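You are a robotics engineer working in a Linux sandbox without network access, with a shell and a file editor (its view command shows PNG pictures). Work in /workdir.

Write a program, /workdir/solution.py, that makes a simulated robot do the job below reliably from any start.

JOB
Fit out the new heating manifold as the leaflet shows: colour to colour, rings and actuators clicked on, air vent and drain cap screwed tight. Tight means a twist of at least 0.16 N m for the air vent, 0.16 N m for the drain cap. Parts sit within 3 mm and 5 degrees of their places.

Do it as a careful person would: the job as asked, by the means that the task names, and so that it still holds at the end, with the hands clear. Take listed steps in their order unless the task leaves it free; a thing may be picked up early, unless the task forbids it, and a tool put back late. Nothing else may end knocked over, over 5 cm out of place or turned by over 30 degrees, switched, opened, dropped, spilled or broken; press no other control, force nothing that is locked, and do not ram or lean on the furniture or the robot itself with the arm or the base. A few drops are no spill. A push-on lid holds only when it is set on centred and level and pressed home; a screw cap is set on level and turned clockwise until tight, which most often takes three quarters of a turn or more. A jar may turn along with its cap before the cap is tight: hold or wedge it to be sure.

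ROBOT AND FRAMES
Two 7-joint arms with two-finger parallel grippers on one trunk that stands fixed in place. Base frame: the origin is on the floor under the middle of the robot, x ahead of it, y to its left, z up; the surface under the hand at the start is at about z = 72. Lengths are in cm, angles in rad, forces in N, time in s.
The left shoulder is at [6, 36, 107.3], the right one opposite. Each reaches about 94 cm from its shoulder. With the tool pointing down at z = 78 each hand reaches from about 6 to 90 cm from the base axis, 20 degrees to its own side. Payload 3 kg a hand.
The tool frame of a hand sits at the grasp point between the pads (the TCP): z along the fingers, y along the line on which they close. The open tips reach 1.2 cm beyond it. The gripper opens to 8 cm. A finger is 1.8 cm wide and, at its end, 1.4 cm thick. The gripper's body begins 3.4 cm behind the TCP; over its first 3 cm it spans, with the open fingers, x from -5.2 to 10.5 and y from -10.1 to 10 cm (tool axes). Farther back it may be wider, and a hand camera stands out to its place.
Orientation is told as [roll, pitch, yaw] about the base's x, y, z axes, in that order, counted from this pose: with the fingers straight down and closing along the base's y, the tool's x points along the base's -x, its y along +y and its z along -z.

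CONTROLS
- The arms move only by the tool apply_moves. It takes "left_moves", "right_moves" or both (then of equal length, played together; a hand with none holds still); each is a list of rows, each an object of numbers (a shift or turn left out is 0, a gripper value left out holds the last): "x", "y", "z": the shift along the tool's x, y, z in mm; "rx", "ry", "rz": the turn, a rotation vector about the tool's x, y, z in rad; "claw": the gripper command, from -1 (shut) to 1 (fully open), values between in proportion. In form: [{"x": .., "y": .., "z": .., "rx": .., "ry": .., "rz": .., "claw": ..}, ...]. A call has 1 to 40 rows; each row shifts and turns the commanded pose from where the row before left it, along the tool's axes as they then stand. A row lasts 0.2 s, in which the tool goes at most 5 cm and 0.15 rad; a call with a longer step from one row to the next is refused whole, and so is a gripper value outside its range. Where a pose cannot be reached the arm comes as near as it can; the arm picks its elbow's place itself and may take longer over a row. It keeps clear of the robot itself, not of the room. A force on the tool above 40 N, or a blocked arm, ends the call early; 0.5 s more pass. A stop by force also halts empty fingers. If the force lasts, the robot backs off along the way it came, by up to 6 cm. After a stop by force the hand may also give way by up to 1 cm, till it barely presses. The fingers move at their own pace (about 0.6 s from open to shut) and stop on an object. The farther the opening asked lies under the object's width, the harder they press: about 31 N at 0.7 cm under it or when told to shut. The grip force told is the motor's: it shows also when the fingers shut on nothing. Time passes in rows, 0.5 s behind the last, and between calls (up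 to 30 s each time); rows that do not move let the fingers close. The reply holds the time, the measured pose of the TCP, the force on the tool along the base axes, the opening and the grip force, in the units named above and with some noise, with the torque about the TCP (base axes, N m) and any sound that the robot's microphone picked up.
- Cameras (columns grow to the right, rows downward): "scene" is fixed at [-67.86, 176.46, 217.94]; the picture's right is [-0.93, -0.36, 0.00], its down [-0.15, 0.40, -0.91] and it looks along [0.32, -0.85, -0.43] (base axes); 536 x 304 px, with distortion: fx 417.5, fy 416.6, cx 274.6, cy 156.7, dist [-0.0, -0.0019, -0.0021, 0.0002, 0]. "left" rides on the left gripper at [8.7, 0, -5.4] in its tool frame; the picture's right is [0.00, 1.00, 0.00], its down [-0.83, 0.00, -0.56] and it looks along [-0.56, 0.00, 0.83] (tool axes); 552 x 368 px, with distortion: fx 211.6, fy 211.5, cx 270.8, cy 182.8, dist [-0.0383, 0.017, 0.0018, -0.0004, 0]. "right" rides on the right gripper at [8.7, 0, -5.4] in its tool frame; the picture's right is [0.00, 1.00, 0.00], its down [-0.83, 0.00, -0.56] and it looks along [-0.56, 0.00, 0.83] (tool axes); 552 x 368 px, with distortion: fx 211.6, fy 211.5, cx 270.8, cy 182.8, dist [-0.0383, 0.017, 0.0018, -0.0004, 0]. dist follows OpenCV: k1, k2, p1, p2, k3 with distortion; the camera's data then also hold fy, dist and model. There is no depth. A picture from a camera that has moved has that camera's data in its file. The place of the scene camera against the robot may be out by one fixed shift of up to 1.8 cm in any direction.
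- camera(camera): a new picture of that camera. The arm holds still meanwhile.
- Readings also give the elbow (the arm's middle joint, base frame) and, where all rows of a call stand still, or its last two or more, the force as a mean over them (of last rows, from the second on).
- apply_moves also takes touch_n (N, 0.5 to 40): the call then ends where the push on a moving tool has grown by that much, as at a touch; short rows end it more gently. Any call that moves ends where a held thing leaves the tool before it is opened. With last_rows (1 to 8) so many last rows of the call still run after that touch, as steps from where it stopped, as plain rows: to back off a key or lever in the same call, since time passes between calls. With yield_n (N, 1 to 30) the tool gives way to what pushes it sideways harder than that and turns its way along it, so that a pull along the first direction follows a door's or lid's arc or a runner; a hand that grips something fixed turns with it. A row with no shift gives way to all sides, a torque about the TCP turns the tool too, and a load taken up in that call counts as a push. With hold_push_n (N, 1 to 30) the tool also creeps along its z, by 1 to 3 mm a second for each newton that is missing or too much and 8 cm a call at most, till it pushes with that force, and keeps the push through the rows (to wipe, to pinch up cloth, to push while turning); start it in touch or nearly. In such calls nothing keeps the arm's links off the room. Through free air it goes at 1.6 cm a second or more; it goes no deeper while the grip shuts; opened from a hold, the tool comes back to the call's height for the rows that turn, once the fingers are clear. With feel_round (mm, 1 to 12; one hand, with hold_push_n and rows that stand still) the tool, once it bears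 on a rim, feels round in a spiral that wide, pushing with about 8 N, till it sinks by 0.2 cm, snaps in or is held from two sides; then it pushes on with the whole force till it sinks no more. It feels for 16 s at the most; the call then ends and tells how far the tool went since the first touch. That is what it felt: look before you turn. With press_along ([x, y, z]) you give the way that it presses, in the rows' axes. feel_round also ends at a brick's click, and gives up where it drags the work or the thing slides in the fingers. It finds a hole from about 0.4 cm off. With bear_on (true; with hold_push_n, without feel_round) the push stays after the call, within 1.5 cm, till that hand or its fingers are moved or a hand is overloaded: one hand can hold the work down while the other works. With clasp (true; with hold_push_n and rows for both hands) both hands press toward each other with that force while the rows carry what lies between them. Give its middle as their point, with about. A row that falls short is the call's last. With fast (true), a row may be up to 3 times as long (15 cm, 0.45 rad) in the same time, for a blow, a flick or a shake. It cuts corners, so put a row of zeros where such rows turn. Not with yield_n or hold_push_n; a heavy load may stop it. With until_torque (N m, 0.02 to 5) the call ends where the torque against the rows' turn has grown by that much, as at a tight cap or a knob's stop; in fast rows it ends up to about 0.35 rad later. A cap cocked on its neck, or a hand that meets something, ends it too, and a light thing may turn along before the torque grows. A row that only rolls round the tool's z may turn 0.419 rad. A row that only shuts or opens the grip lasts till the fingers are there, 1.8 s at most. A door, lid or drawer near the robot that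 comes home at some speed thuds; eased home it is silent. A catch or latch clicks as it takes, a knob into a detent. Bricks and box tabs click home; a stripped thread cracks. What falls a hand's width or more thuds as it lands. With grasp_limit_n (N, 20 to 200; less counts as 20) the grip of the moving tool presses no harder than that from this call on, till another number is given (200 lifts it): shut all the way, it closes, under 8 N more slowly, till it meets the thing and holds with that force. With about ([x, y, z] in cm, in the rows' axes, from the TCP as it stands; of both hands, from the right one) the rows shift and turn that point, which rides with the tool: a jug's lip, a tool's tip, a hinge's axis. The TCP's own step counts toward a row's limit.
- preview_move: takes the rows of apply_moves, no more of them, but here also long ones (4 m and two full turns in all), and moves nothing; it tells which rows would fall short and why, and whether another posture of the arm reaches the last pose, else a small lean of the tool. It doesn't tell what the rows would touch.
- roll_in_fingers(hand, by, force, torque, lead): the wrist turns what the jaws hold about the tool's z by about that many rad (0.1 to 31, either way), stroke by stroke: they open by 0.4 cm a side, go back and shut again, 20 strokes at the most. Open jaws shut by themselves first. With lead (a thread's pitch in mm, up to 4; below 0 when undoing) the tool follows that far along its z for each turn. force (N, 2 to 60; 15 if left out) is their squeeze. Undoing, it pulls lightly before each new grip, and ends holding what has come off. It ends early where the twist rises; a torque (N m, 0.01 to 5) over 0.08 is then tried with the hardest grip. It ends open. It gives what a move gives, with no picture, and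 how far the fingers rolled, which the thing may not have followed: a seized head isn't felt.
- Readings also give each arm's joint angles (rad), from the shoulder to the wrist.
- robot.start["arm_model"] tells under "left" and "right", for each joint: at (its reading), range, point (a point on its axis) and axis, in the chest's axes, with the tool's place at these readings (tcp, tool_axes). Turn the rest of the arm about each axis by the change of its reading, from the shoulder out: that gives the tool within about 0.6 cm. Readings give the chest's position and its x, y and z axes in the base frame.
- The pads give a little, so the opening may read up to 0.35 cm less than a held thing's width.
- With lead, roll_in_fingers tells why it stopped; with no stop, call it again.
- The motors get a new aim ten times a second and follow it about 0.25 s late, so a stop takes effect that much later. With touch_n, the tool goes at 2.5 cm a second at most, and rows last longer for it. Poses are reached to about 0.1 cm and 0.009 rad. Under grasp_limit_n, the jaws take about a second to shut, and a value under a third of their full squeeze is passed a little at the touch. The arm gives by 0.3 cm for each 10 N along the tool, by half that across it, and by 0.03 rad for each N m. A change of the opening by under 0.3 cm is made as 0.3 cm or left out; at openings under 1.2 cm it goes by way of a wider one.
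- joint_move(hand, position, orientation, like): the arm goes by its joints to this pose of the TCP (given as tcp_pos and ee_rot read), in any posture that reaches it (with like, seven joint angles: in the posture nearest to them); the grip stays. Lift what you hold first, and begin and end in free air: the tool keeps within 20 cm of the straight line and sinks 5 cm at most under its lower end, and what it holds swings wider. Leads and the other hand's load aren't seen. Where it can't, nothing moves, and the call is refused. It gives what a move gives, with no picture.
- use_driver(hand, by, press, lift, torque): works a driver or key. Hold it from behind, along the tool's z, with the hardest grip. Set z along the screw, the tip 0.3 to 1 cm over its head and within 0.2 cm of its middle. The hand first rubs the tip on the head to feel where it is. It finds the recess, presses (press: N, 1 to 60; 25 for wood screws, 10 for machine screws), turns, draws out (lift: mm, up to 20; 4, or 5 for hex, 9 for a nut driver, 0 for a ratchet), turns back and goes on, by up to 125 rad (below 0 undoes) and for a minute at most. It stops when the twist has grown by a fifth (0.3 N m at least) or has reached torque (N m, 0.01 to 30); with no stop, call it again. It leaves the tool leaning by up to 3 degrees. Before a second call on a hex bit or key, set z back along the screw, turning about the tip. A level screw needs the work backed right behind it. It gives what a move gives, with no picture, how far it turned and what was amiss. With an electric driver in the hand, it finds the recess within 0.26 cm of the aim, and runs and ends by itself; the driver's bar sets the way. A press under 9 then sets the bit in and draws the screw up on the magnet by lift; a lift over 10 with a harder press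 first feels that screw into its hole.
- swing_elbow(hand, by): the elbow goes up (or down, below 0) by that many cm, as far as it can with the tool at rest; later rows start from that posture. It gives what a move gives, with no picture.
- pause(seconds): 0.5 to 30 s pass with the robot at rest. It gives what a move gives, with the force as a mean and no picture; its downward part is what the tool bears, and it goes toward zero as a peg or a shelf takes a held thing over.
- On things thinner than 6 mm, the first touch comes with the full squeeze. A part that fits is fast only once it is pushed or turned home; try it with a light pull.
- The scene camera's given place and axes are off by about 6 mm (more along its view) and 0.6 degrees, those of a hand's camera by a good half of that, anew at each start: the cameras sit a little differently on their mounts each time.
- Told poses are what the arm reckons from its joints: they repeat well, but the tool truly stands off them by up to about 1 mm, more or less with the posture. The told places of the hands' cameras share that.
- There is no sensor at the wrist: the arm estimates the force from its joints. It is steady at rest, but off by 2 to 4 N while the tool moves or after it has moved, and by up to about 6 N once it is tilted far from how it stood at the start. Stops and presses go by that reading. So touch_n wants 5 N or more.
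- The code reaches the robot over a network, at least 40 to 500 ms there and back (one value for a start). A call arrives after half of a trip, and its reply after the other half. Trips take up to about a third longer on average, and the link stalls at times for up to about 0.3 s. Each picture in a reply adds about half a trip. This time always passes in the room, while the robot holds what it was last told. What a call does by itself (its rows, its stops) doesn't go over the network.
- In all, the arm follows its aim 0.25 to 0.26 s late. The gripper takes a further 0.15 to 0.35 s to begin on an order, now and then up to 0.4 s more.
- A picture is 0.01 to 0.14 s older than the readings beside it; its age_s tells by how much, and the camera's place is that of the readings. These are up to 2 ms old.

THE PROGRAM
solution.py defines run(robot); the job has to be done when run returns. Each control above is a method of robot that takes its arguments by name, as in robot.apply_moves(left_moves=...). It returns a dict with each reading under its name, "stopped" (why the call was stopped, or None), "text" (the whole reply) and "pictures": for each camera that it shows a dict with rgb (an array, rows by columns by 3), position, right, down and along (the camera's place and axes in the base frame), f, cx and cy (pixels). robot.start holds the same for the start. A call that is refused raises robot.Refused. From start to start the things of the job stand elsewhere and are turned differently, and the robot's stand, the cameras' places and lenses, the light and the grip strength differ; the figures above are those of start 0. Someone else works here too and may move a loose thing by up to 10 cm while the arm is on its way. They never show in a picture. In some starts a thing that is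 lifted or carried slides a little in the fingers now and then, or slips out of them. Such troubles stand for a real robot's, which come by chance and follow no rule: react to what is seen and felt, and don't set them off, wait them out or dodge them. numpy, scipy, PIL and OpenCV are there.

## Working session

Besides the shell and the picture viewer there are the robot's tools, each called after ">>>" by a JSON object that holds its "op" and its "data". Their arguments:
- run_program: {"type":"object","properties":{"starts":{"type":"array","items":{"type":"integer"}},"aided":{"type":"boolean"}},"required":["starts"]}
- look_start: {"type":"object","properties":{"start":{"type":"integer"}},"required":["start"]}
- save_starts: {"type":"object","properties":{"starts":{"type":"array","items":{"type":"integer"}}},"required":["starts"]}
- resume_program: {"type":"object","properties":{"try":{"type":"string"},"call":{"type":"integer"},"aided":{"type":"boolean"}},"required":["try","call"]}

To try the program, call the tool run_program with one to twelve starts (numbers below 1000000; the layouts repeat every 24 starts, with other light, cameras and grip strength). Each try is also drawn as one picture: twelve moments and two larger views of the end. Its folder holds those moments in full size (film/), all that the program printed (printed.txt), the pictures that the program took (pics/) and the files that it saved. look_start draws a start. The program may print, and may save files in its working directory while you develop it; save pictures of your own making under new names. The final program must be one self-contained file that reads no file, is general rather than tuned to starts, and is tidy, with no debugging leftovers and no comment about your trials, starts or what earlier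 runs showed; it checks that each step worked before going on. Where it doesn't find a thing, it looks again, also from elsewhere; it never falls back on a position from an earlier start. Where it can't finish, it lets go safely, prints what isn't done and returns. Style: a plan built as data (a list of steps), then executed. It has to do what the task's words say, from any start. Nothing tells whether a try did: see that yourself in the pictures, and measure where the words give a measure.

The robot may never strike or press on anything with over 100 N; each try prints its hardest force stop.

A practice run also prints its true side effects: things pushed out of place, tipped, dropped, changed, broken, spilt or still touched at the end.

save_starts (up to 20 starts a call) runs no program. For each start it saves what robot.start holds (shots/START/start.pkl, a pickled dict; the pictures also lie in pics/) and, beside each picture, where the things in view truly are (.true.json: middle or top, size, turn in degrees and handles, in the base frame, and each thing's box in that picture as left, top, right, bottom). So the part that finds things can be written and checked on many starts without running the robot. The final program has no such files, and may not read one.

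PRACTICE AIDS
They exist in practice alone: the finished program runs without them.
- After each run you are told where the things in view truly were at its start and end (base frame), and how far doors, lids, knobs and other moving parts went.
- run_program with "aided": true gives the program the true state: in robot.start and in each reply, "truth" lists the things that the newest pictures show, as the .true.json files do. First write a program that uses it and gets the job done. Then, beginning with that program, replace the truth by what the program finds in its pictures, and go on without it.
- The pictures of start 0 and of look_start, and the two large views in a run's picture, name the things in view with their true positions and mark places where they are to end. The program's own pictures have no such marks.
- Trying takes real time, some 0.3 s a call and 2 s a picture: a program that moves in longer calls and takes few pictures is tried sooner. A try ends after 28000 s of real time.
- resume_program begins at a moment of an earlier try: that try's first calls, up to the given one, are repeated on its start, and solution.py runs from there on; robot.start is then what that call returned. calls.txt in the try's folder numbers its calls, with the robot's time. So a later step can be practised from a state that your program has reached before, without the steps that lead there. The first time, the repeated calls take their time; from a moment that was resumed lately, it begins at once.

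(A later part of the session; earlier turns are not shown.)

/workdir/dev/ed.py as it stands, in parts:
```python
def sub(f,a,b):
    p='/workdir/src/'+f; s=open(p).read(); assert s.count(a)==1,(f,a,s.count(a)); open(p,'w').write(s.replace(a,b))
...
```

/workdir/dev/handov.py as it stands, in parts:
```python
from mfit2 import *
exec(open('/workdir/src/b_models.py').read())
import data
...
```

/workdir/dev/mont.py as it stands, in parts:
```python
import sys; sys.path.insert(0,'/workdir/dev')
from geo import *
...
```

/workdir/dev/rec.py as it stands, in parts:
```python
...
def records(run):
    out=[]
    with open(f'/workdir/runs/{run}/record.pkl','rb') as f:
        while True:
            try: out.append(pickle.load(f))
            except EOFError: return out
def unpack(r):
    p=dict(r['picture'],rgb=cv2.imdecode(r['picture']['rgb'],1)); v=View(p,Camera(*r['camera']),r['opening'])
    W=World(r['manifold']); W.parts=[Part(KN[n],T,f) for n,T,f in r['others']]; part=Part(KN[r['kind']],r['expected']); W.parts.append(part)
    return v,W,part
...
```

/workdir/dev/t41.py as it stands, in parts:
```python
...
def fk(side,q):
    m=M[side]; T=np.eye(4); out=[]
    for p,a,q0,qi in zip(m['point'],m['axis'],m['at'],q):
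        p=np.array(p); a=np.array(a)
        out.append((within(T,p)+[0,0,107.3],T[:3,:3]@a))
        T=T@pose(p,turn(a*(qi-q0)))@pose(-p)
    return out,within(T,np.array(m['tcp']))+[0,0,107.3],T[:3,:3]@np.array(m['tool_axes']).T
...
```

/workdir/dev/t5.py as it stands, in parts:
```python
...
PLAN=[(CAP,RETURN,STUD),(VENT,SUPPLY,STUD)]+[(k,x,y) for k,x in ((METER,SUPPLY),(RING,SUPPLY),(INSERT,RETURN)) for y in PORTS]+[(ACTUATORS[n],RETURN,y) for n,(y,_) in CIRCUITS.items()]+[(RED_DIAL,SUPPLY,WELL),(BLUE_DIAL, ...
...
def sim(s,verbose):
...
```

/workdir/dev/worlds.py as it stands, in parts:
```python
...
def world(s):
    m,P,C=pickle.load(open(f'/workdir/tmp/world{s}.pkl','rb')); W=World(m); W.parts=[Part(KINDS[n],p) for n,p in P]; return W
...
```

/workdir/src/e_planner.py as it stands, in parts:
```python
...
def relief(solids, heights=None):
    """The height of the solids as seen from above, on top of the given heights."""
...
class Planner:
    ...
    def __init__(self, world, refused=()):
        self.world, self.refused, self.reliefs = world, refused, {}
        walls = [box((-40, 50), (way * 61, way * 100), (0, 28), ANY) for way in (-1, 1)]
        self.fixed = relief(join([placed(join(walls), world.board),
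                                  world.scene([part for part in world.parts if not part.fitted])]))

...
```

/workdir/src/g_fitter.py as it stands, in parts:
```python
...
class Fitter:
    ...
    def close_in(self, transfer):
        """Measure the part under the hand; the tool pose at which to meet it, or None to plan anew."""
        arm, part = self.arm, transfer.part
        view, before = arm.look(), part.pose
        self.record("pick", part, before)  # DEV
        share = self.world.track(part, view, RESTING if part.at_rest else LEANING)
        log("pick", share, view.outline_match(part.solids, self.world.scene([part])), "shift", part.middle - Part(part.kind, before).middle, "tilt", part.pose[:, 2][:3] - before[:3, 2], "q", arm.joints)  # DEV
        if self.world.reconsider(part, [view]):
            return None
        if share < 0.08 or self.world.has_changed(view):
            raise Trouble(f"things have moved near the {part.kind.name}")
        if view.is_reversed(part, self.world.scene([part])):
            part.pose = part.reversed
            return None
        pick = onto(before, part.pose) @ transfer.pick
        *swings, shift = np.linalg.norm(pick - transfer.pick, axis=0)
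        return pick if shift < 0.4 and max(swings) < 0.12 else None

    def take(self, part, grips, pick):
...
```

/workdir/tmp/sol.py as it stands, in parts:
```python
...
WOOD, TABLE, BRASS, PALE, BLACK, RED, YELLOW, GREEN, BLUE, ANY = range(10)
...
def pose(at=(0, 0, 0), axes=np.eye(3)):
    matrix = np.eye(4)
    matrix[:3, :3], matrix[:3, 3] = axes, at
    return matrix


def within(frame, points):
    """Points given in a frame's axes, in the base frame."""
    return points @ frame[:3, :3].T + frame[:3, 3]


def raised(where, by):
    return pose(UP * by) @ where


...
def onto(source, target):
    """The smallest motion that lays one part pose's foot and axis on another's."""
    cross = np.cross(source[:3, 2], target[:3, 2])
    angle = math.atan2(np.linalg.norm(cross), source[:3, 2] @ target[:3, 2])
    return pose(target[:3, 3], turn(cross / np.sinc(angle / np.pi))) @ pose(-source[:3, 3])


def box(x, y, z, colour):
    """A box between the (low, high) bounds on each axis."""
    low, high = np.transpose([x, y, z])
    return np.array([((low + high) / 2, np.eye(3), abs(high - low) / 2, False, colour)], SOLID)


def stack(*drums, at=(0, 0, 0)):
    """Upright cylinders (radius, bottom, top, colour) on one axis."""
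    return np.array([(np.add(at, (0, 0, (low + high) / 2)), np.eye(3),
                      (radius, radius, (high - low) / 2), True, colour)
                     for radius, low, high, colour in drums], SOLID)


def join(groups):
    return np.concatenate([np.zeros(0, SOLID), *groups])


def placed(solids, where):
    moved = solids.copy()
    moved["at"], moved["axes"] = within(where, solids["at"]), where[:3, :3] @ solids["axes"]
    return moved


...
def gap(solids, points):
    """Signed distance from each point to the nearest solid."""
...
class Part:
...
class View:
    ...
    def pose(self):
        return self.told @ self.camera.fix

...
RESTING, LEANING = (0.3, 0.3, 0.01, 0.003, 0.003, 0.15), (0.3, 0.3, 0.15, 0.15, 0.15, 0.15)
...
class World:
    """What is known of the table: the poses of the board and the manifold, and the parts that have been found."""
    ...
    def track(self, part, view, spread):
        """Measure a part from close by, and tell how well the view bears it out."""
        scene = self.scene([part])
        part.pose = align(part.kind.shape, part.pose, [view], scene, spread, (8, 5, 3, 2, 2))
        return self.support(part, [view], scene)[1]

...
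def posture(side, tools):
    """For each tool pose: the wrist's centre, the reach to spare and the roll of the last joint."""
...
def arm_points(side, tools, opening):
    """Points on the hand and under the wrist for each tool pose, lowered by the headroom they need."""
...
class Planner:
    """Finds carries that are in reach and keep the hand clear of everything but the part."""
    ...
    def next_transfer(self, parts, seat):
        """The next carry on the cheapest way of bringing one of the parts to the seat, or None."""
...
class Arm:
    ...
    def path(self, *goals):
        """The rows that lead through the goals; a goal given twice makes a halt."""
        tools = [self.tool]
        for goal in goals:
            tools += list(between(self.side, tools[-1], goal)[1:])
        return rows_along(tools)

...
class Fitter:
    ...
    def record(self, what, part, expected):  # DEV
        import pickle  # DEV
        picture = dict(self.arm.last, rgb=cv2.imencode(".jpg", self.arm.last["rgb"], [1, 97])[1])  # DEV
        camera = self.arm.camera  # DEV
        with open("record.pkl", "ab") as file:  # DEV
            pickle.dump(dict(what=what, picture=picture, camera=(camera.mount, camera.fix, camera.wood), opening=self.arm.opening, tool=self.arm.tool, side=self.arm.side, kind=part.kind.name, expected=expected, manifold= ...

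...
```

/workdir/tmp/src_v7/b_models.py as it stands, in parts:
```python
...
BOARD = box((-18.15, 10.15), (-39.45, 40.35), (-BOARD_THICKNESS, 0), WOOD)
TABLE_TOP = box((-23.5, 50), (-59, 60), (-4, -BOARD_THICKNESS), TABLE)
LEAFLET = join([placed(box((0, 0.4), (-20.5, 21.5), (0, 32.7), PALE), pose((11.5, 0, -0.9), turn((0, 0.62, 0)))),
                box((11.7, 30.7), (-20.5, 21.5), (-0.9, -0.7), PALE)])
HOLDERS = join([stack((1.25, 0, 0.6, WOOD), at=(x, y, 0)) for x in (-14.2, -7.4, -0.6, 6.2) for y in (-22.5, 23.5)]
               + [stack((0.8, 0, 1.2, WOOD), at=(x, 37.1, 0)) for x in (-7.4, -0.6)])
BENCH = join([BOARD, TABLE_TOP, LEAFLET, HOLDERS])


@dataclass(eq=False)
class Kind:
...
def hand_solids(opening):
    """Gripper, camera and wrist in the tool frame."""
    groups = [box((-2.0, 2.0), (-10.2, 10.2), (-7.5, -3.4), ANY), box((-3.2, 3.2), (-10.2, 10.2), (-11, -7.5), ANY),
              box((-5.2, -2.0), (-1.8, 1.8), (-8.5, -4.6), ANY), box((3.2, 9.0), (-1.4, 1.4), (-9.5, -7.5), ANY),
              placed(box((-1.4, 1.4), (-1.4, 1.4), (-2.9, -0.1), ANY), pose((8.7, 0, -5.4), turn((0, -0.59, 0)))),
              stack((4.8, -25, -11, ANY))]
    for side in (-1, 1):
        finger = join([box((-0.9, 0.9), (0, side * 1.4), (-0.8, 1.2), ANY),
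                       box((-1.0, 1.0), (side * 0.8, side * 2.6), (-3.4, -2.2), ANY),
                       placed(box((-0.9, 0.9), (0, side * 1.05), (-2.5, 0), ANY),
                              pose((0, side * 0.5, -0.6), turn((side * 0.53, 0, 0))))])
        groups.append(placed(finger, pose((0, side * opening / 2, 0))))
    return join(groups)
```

View /workdir/tmp/a.png

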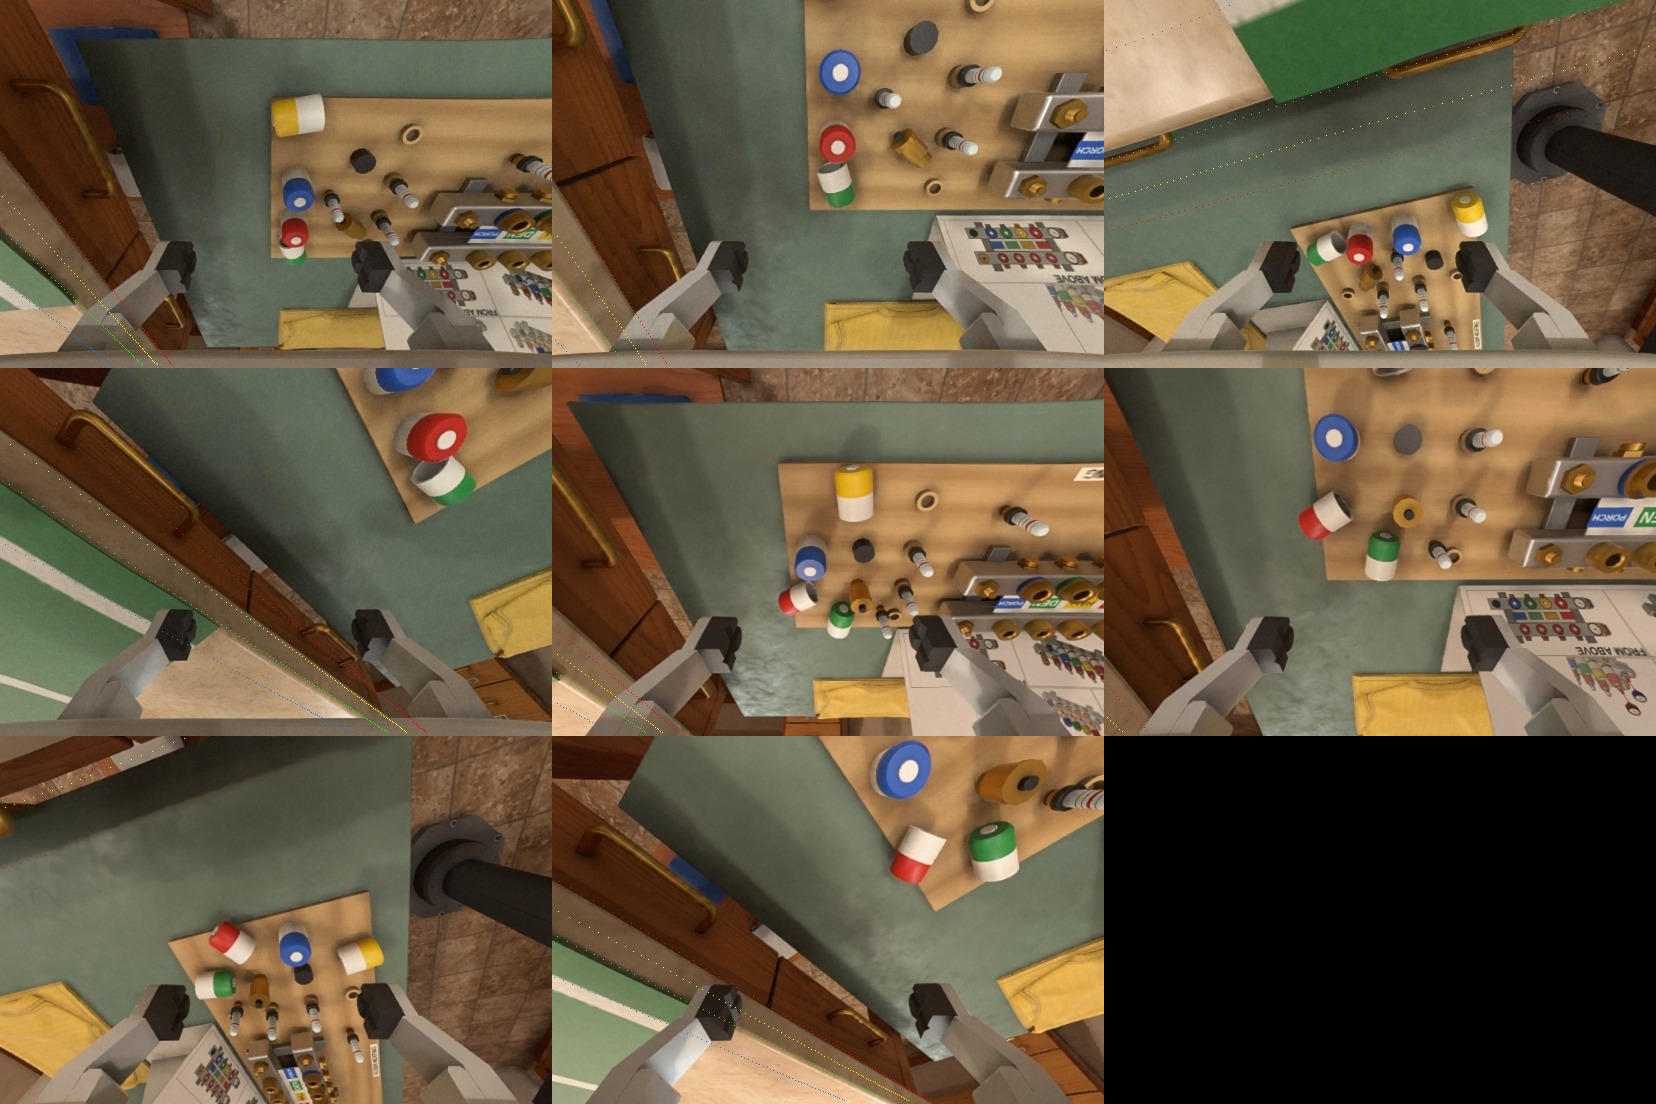

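```bash
cd /workdir && cat dev/t5.py dev/worlds.py | head -60; cat > dev/t43.py <<'EOF'
from rec import *
rs=[r for r in records('032_start92') if r['what']=='pick' and r['kind']=='locking ring' and r['expected'][0,3]>88]
for r in rs:
    v,W,part=unpack(r); before=part.pose
    W.track(part,v,LEANING)
    tool=r['tool']
    # lower the hover pose till the axis passes the part's grip
    best=min((np.linalg.norm(np.cross(tool[:3,2],part.middle-raised(tool,-d)[:3,3])),d) for d in np.arange(0,12,0.05))
    pick=raised(tool,-best[1])
    print(pick[:3,3].round(2),posture('left',pick)[1],posture('left',onto(before,part.pose)@pick)[1])
EOF
cd dev; OMP_NUM_THREADS=1 python3 t43.py
```

```text
from worlds import *
PORTS=[y for y,_ in CIRCUITS.values()]
PLAN=[(CAP,RETURN,STUD),(VENT,SUPPLY,STUD)]+[(k,x,y) for k,x in ((METER,SUPPLY),(RING,SUPPLY),(INSERT,RETURN)) for y in PORTS]+[(ACTUATORS[n],RETURN,y) for n,(y,_) in CIRCUITS.items()]+[(RED_DIAL,SUPPLY,WELL),(BLUE_DIAL,RETURN,WELL)]
def lean(T): return np.degrees(np.arccos(np.clip(-T[2,2],-1,1)))
def sim(s,verbose):
    W=world(s); n=0; t0=time.time(); notes=[]
    for kind,x,y in PLAN:
        seat=pose(W.point(x,y,kind.seat))
        for k in range(6):
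            P=Planner(W); t=P.next_transfer([p for p in W.parts if p.kind is kind and not p.fitted],seat)
            if t is None: notes.append('NONE '+kind.name); break
            G=t.grips.tools[0]; n+=1
            line='%s %s %s c%.1f pick l%.0f sp%.1f place l%.0f sp%.1f roll %.1f w%.1f z%.1f'%(t.part.kind.name,t.side[0],'SEAT' if (t.way=='fit') else 'to %s t%.0f'%(t.target[:2,3].round(),np.degrees(Part(kind,t.target).tilt)),t.cost,lean(t.pick),posture(t.side,t.pick)[1],lean(t.place),posture(t.side,t.place)[1],posture(t.side,t.place)[2],t.grips.width,G[2,3])
            if verbose: print('  ',line)
            elif ((t.way=='fit') and t.cost>5) or t.part.kind is not kind or Part(kind,t.target).tilt>.1 or t.cost>10: notes.append(line)
            t.part.pose=t.target; t.part.fitted=(t.way=='fit')
            if (t.way=='fit'): break
        else: notes.append('LOOP '+kind.name)
    print(s,'transfers',n,'%.0fs'%(time.time()-t0)); [print('    ',x) for x in notes]; sys.stdout.flush()
if __name__=='__main__':
    v=sys.argv[1]=='v'
    for s in map(int,sys.argv[1+v:]): sim(s,v)
from lib import *
KINDS={k.name:k for k in [CAP,VENT,METER,RING,INSERT,RED_DIAL,BLUE_DIAL,*ACTUATORS.values()]}
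def world(s):
    m,P,C=pickle.load(open(f'/workdir/tmp/world{s}.pkl','rb')); W=World(m); W.parts=[Part(KINDS[n],p) for n,p in P]; return W
if __name__=='__main__':
    for s in data.STARTS:
        W=world(s); out=[]
        for p in W.parts:
            m=p.middle; sh=np.array([6,36*np.sign(m[1]-0)]); v=m[:2]-sh; r=np.linalg.norm(v); a=p.pose[:3,2]
            rel=np.degrees((math.atan2(a[1],a[0])-math.atan2(v[1],v[0])+np.pi)%(2*np.pi)-np.pi)
            if p.tilt>.1: out.append('%s r%.0f z%.1f t%.0f h%.0f'%(p.kind.name.split()[-1][:4],r,m[2],np.degrees(p.tilt),rel))
            elif r>83: out.append('%s r%.0f z%.1f'%(p.kind.name.split()[-1][:4].upper(),r,m[2]))
        print(s,W.manifold[:2,3].round(1),'; '.join(out))
[89.84 37.94 72.81] 0.6258306294217562 -0.8011554587353373
[89.96 37.9  72.52] 0.5167181611146958 -0.476962002255533
[89.8  37.85 72.93] 2.496428189935756 1.4771203953568204
```

```bash
cd /workdir && cat > /tmp/e3.py <<'EOF'
import sys; sys.path.insert(0,'/workdir/dev')
from ed import *
sub('g_fitter.py','''        return pick if shift < 0.4 and max(swings) < 0.12 else None
''','''        return pick if shift < 0.4 and max(swings) < 0.12 and posture(arm.side, pick)[1] > 0.1 else None
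''')
sub('b_models.py','stack((4.8, -25, -11, ANY))','stack((4.8, -28, -11, ANY))')
sub('b_models.py','''BENCH = join([BOARD, TABLE_TOP, LEAFLET, HOLDERS])
''','''BENCH = join([BOARD, TABLE_TOP, LEAFLET, HOLDERS])
OFF_LIMITS = join([box((-40, 50), y, (0, top), ANY)      # the room beside the table, and the next bench's overhang
                   for y, top in (((63, 100), 28), ((-100, -63), 28), ((-100, -56.5), 16))])
''')
sub('e_planner.py','''        walls = [box((-40, 50), (way * 61, way * 100), (0, 28), ANY) for way in (-1, 1)]
        self.fixed = relief(join([placed(join(walls), world.board),
''','''        self.fixed = relief(join([placed(OFF_LIMITS, world.board),
''')
EOF
python3 /tmp/e3.py && bash dev/build.sh && cd dev && export OMP_NUM_THREADS=1 && (timeout 570 python3 t5.py 0 1 2 3 4 5 6 7 8 9 > ../tmp/p1.txt & timeout 570 python3 t5.py 10 11 12 13 14 15 16 17 18 19 > ../tmp/p2.txt; wait); cat ../tmp/p1.txt ../tmp/p2.txt | cut -c1-150
```

```text
1759 solution.py
0 transfers 27 36s
     air vent r to [67.  9.] t90 c9.5 pick l0 sp2.6 place l0 sp6.9 roll -0.0 w3.0 z3.4Traceback (most recent call last):
  File "/workdir/dev/t5.py", line 22, in <module>
    for s in map(int,sys.argv[1+v:]): sim(s,v)
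                                      ~~~^^^^^
  File "/workdir/dev/t5.py", line 6, in sim
    W=world(s); n=0; t0=time.time(); notes=[]
  File "/workdir/dev/worlds.py", line 4, in world
    m,P,C=pickle.load(open(f'/workdir/tmp/world{s}.pkl','rb')); W=World(m); W.parts=[Part(KINDS[n],p) for n,p in P]; return W
                      ~~~~^^^^^^^^^^^^^^^^^^^^^^^^^^^^^^^^^^^
FileNotFoundError: [Errno 2] No such file or directory: '/workdir/tmp/world10.pkl'
Traceback (most recent call last):
  File "/workdir/dev/t5.py", line 22, in <module>
    for s in map(int,sys.argv[1+v:]): sim(s,v)
                                      ~~~^^^^^
  File "/workdir/dev/t5.py", line 6, in sim
    W=world(s); n=0; t0=time.time(); notes=[]
  File "/workdir/dev/worlds.py", line 4, in world
    m,P,C=pickle.load(open(f'/workdir/tmp/world{s}.pkl','rb')); W=World(m); W.parts=[Part(KINDS[n],p) for n,p in P]; return W
                      ~~~~^^^^^^^^^^^^^^^^^^^^^^^^^^^^^^^^^^^
FileNotFoundError: [Errno 2] No such file or directory: '/workdir/tmp/world1.pkl'
```

```bash
cd /workdir/dev && export OMP_NUM_THREADS=1 && cat > t44.py <<'EOF'
"""Offline plans on the first survey of the latest run of each layout."""
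from rec import *
import t5,re
def world(s):
    for run in sorted(os.listdir('/workdir/runs'),reverse=True):
        if int(run.split('start')[1])%24==s and os.path.exists(f'/workdir/runs/{run}/record.pkl') and int(run[:3]) in (24,26,29,30,32):
            r=records(run)[0]
            if len(r['others'])==19 and not any(f for _,_,f in r['others']):
                W=World(r['manifold']); W.parts=[Part(KN[n],T,f) for n,T,f in r['others']]+[Part(KN[r['kind']],r['expected'])]; return W
t5.world=world
t5.PLAN=[(s.kind,s.x,s.y) for s in PLAN]
for s in map(int,sys.argv[1:]):
    if world(s): t5.sim(s,False)
    else: print(s,'no record')
EOF
(timeout 570 python3 t44.py 0 1 2 3 4 5 6 7 8 9 10 11 > ../tmp/p1.txt 2>&1 & timeout 570 python3 t44.py 12 13 14 15 16 17 18 19 20 21 22 23 > ../tmp/p2.txt 2>&1; wait); cat ../tmp/p1.txt ../tmp/p2.txt | cut -c1-130
```

```text
0 transfers 27 37s
     air vent r to [67.  9.] t90 c9.5 pick l0 sp2.6 place l0 sp6.9 roll -0.0 w3.0 z3.4
1 transfers 25 39s
     air vent r to [67. 14.] t90 c10.9 pick l0 sp2.2 place l0 sp3.1 roll 1.6 w5.3 z2.6
     yellow actuator l to [69.  3.] t90 c6.6 pick l8 sp5.7 place l8 sp9.4 roll 0.0 w3.7 z3.1
2 transfers 23 28s
     green actuator r to [66. -1.] t0 c9.9 pick l37 sp8.9 place l53 sp10.2 roll 1.4 w3.7 z2.4
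3 transfers 23 28s
4 transfers 30 48s
     red actuator r to [ 68. -35.] t90 c2.6 pick l0 sp6.4 place l0 sp21.6 roll 3.1 w3.7 z4.1
     air vent r to [ 69. -29.] t90 c22.9 pick l15 sp13.6 place l15 sp13.4 roll 3.1 w3.0 z2.5
     air vent r to [67. 14.] t90 c10.0 pick l0 sp19.5 place l0 sp3.9 roll -0.0 w3.0 z3.4
     valve insert l to [73. 30.] t80 c8.9 pick l25 sp0.5 place l25 sp5.1 roll -0.0 w1.9 z2.1
5 transfers 26 39s
     yellow actuator r to [ 70. -16.] t90 c5.8 pick l8 sp16.2 place l8 sp19.0 roll 3.1 w3.7 z4.2
     green actuator r to [ 70. -16.] t90 c6.1 pick l0 sp1.6 place l0 sp16.7 roll 0.0 w3.7 z4.1
6 transfers 26 38s
     yellow actuator r to [63.  7.] t0 c7.3 pick l37 sp11.3 place l53 sp14.6 roll -1.5 w3.7 z2.7
     air vent r to [ 77. -24.] t90 c18.9 pick l15 sp13.6 place l15 sp4.9 roll 3.1 w3.0 z2.5
     air vent r to [68. -4.] t90 c10.9 pick l15 sp5.6 place l15 sp7.9 roll -0.0 w3.0 z3.2
     red actuator r to [ 70. -11.] t90 c6.1 pick l8 sp4.7 place l8 sp17.4 roll 3.1 w3.7 z4.2
7 transfers 25 39s
     air vent r to [65. 12.] t90 c11.4 pick l15 sp10.5 place l15 sp0.5 roll 3.1 w3.0 z2.5
     yellow actuator r SEAT c5.3 pick l37 sp27.9 place l52 sp4.7 roll -1.4 w3.7 z4.6
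8 transfers 25 35s
     air vent r to [68.  5.] t90 c12.0 pick l8 sp4.5 place l22 sp7.5 roll 1.4 w5.3 z2.6
9 transfers 27 37s
     air vent r to [ 66. -16.] t90 c12.9 pick l8 sp7.2 place l7 sp16.3 roll -0.0 w3.0 z2.6
     red actuator r to [ 70. -16.] t90 c7.2 pick l15 sp7.9 place l15 sp21.1 roll -0.0 w3.7 z4.3
     red thermometer l to [69.  4.] t90 c6.7 pick l0 sp9.5 place l0 sp11.5 roll -0.0 w3.5 z2.2
     red thermometer l SEAT c5.3 pick l37 sp19.2 place l53 sp8.2 roll -1.3 w3.5 z2.6
10 transfers 28 42s
     yellow actuator r to [66. -5.] t0 c6.1 pick l37 sp15.3 place l53 sp12.9 roll 1.4 w3.7 z4.4
     air vent r to [67. 14.] t90 c10.6 pick l8 sp2.5 place l8 sp2.9 roll 1.5 w5.3 z2.6
     valve insert l to [73. 30.] t80 c8.9 pick l25 sp1.0 place l25 sp5.1 roll 0.0 w1.9 z2.1
     red actuator r to [ 70. -16.] t90 c6.1 pick l8 sp3.7 place l8 sp18.9 roll 3.1 w3.7 z4.2
11 transfers 29 50s
     blue actuator r to [ 71. -35.] t0 c9.1 pick l37 sp1.1 place l53 sp20.9 roll -1.6 w3.7 z2.4
     air vent r to [67. 14.] t90 c10.9 pick l0 sp1.8 place l0 sp3.1 roll -1.6 w5.3 z2.6
     valve insert l to [65.  7.] t90 c12.7 pick l30 sp0.8 place l15 sp15.0 roll -1.4 w3.1 z1.5
12 transfers 25 52s
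     air vent r to [ 70. -19.] t90 c11.7 pick l0 sp4.2 place l0 sp16.0 roll 1.6 w5.3 z2.6
     air vent r SEAT c5.9 pick l30 sp23.4 place l30 sp0.4 roll 1.4 w3.0 z4.1
     yellow actuator r to [70. -5.] t90 c5.9 pick l0 sp22.5 place l0 sp13.0 roll -0.0 w3.7 z4.1
     green actuator r to [70. -5.] t90 c6.9 pick l0 sp0.8 place l0 sp12.2 roll 3.1 w3.7 z3.2
13 transfers 23 29s
     red actuator r to [ 70. -11.] t90 c6.0 pick l0 sp5.7 place l0 sp15.0 roll -0.0 w3.7 z4.1
     yellow actuator l SEAT c5.5 pick l52 sp1.1 place l38 sp13.7 roll -1.0 w3.7 z4.5
14 transfers 24 31s
     red actuator r to [ 70. -16.] t90 c6.5 pick l15 sp9.2 place l15 sp11.2 roll -0.0 w3.7 z4.0
     blue actuator r SEAT c5.5 pick l38 sp13.8 place l53 sp15.0 roll 1.3 w3.7 z3.5
15 transfers 24 27s
     yellow actuator r to [ 67. -11.] t0 c5.0 pick l52 sp22.8 place l38 sp21.3 roll 0.9 w3.7 z4.5
     red thermometer l to [73. 35.] t90 c6.5 pick l0 sp6.6 place l0 sp15.1 roll 0.0 w3.5 z2.2
16 transfers 28 51s
     air vent r to [ 73. -34.] t90 c11.4 pick l0 sp6.3 place l0 sp15.2 roll 1.6 w5.3 z2.6
     valve insert l to [65.  8.] t90 c12.8 pick l38 sp0.9 place l8 sp16.0 roll 1.6 w3.1 z1.5
     red actuator r to [69.  1.] t90 c6.2 pick l0 sp6.4 place l0 sp11.2 roll -0.0 w3.7 z4.1
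17 transfers 26 46s
     red actuator r to [ 80. -30.] t90 c1.5 pick l0 sp10.0 place l0 sp8.8 roll -0.0 w3.7 z3.2
     yellow actuator r to [ 67. -11.] t0 c9.4 pick l37 sp26.2 place l53 sp17.9 roll 1.5 w3.7 z3.4
     air vent r to [67. -2.] t90 c12.2 pick l23 sp15.9 place l23 sp4.4 roll -0.0 w3.0 z2.4
     red actuator r SEAT c5.4 pick l37 sp17.5 place l53 sp7.0 roll 0.9 w3.7 z4.4
18 transfers 26 38s
     air vent r to [ 72. -29.] t90 c11.3 pick l0 sp2.6 place l0 sp15.8 roll 1.6 w5.3 z2.6
     red actuator r to [ 70. -16.] t90 c6.0 pick l0 sp6.8 place l0 sp16.7 roll -0.0 w3.7 z4.1
     green actuator r to [ 70. -16.] t90 c6.0 pick l8 sp2.3 place l8 sp14.1 roll -0.0 w3.7 z4.0
19 transfers 29 54s
     air vent r to [65. 14.] t90 c12.3 pick l8 sp2.9 place l8 sp4.9 roll 1.5 w5.3 z2.6
     green actuator r to [69. -9.] t90 c6.6 pick l0 sp0.7 place l0 sp15.5 roll 0.0 w3.7 z4.1
     blue actuator r to [ 70. -21.] t90 c6.1 pick l0 sp12.2 place l0 sp17.9 roll -0.0 w3.7 z4.1
20 transfers 24 29s
     yellow actuator r to [69.  1.] t90 c2.8 pick l0 sp20.1 place l0 sp10.3 roll 3.1 w3.7 z3.2
     green actuator r to [ 70. -11.] t90 c6.2 pick l7 sp2.8 place l8 sp11.5 roll 0.0 w3.7 z3.1
21 transfers 24 28s
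22 transfers 24 50s
     air vent r to [68. 16.] t90 c11.6 pick l8 sp6.4 place l8 sp1.1 roll -1.6 w5.3 z2.6
     air vent r SEAT c5.8 pick l30 sp10.2 place l30 sp0.5 roll 1.4 w3.0 z4.1
23 transfers 26 39s
     air vent r to [67.  5.] t90 c11.6 pick l8 sp4.2 place l22 sp7.5 roll -1.7 w5.3 z2.6
     blue actuator r to [ 69. -10.] t90 c6.2 pick l0 sp11.5 place l0 sp15.6 roll -0.0 w3.7 z4.1
```

```bash
cd /workdir/dev && export OMP_NUM_THREADS=1 && cat > t45.py <<'EOF'
import sys; sys.argv=sys.argv[:1]
from t44 import *
from t41 import fk
W=world(11)
o,t,R=fk('right',[-0.28,0.87,0.11,1.7,1.14,0.95,0.74]); T=pose(t,R)
print(t.round(1),R[:,2].round(2),'wrist',o[5][0].round(1),o[5][1].round(2),'flange',o[6][0].round(1))
def clear(T):
    P=arm_points('right',T[None],4.8)[0]
    return [gap(placed(OFF_LIMITS[i:i+1],W.board),P).min().round(2) for i in (1,2)]
print('contact pose',clear(T))
s=PLAN[0]; tr=Planner(W).next_transfer([p for p in W.parts if p.kind is s.kind],pose(within(W.manifold,np.array([s.x,s.y,s.kind.seat]))))
print(tr.part.middle,tr.pick[:3,2].round(2),tr.place[:3,3].round(1),tr.place[:3,2].round(2),clear(tr.place),clear(tr.pick))
EOF
python3 t45.py
```

```text
[ 70.9 -36.1  75.9] [ 0.19  0.77 -0.61] wrist [ 62.2 -46.7  93.8] [0.82 0.21 0.53] flange [ 69.  -43.8  82. ]
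contact pose [np.float64(2.75), np.float64(-1.5)]
[ 70.60468882 -39.31429614  74.78490315] [-0.61  0.06 -0.79] [ 70.6 -36.2  75.3] [ 0.56  0.57 -0.61] [np.float64(7.48), np.float64(1.14)] [np.float64(13.06), np.float64(6.65)]
```

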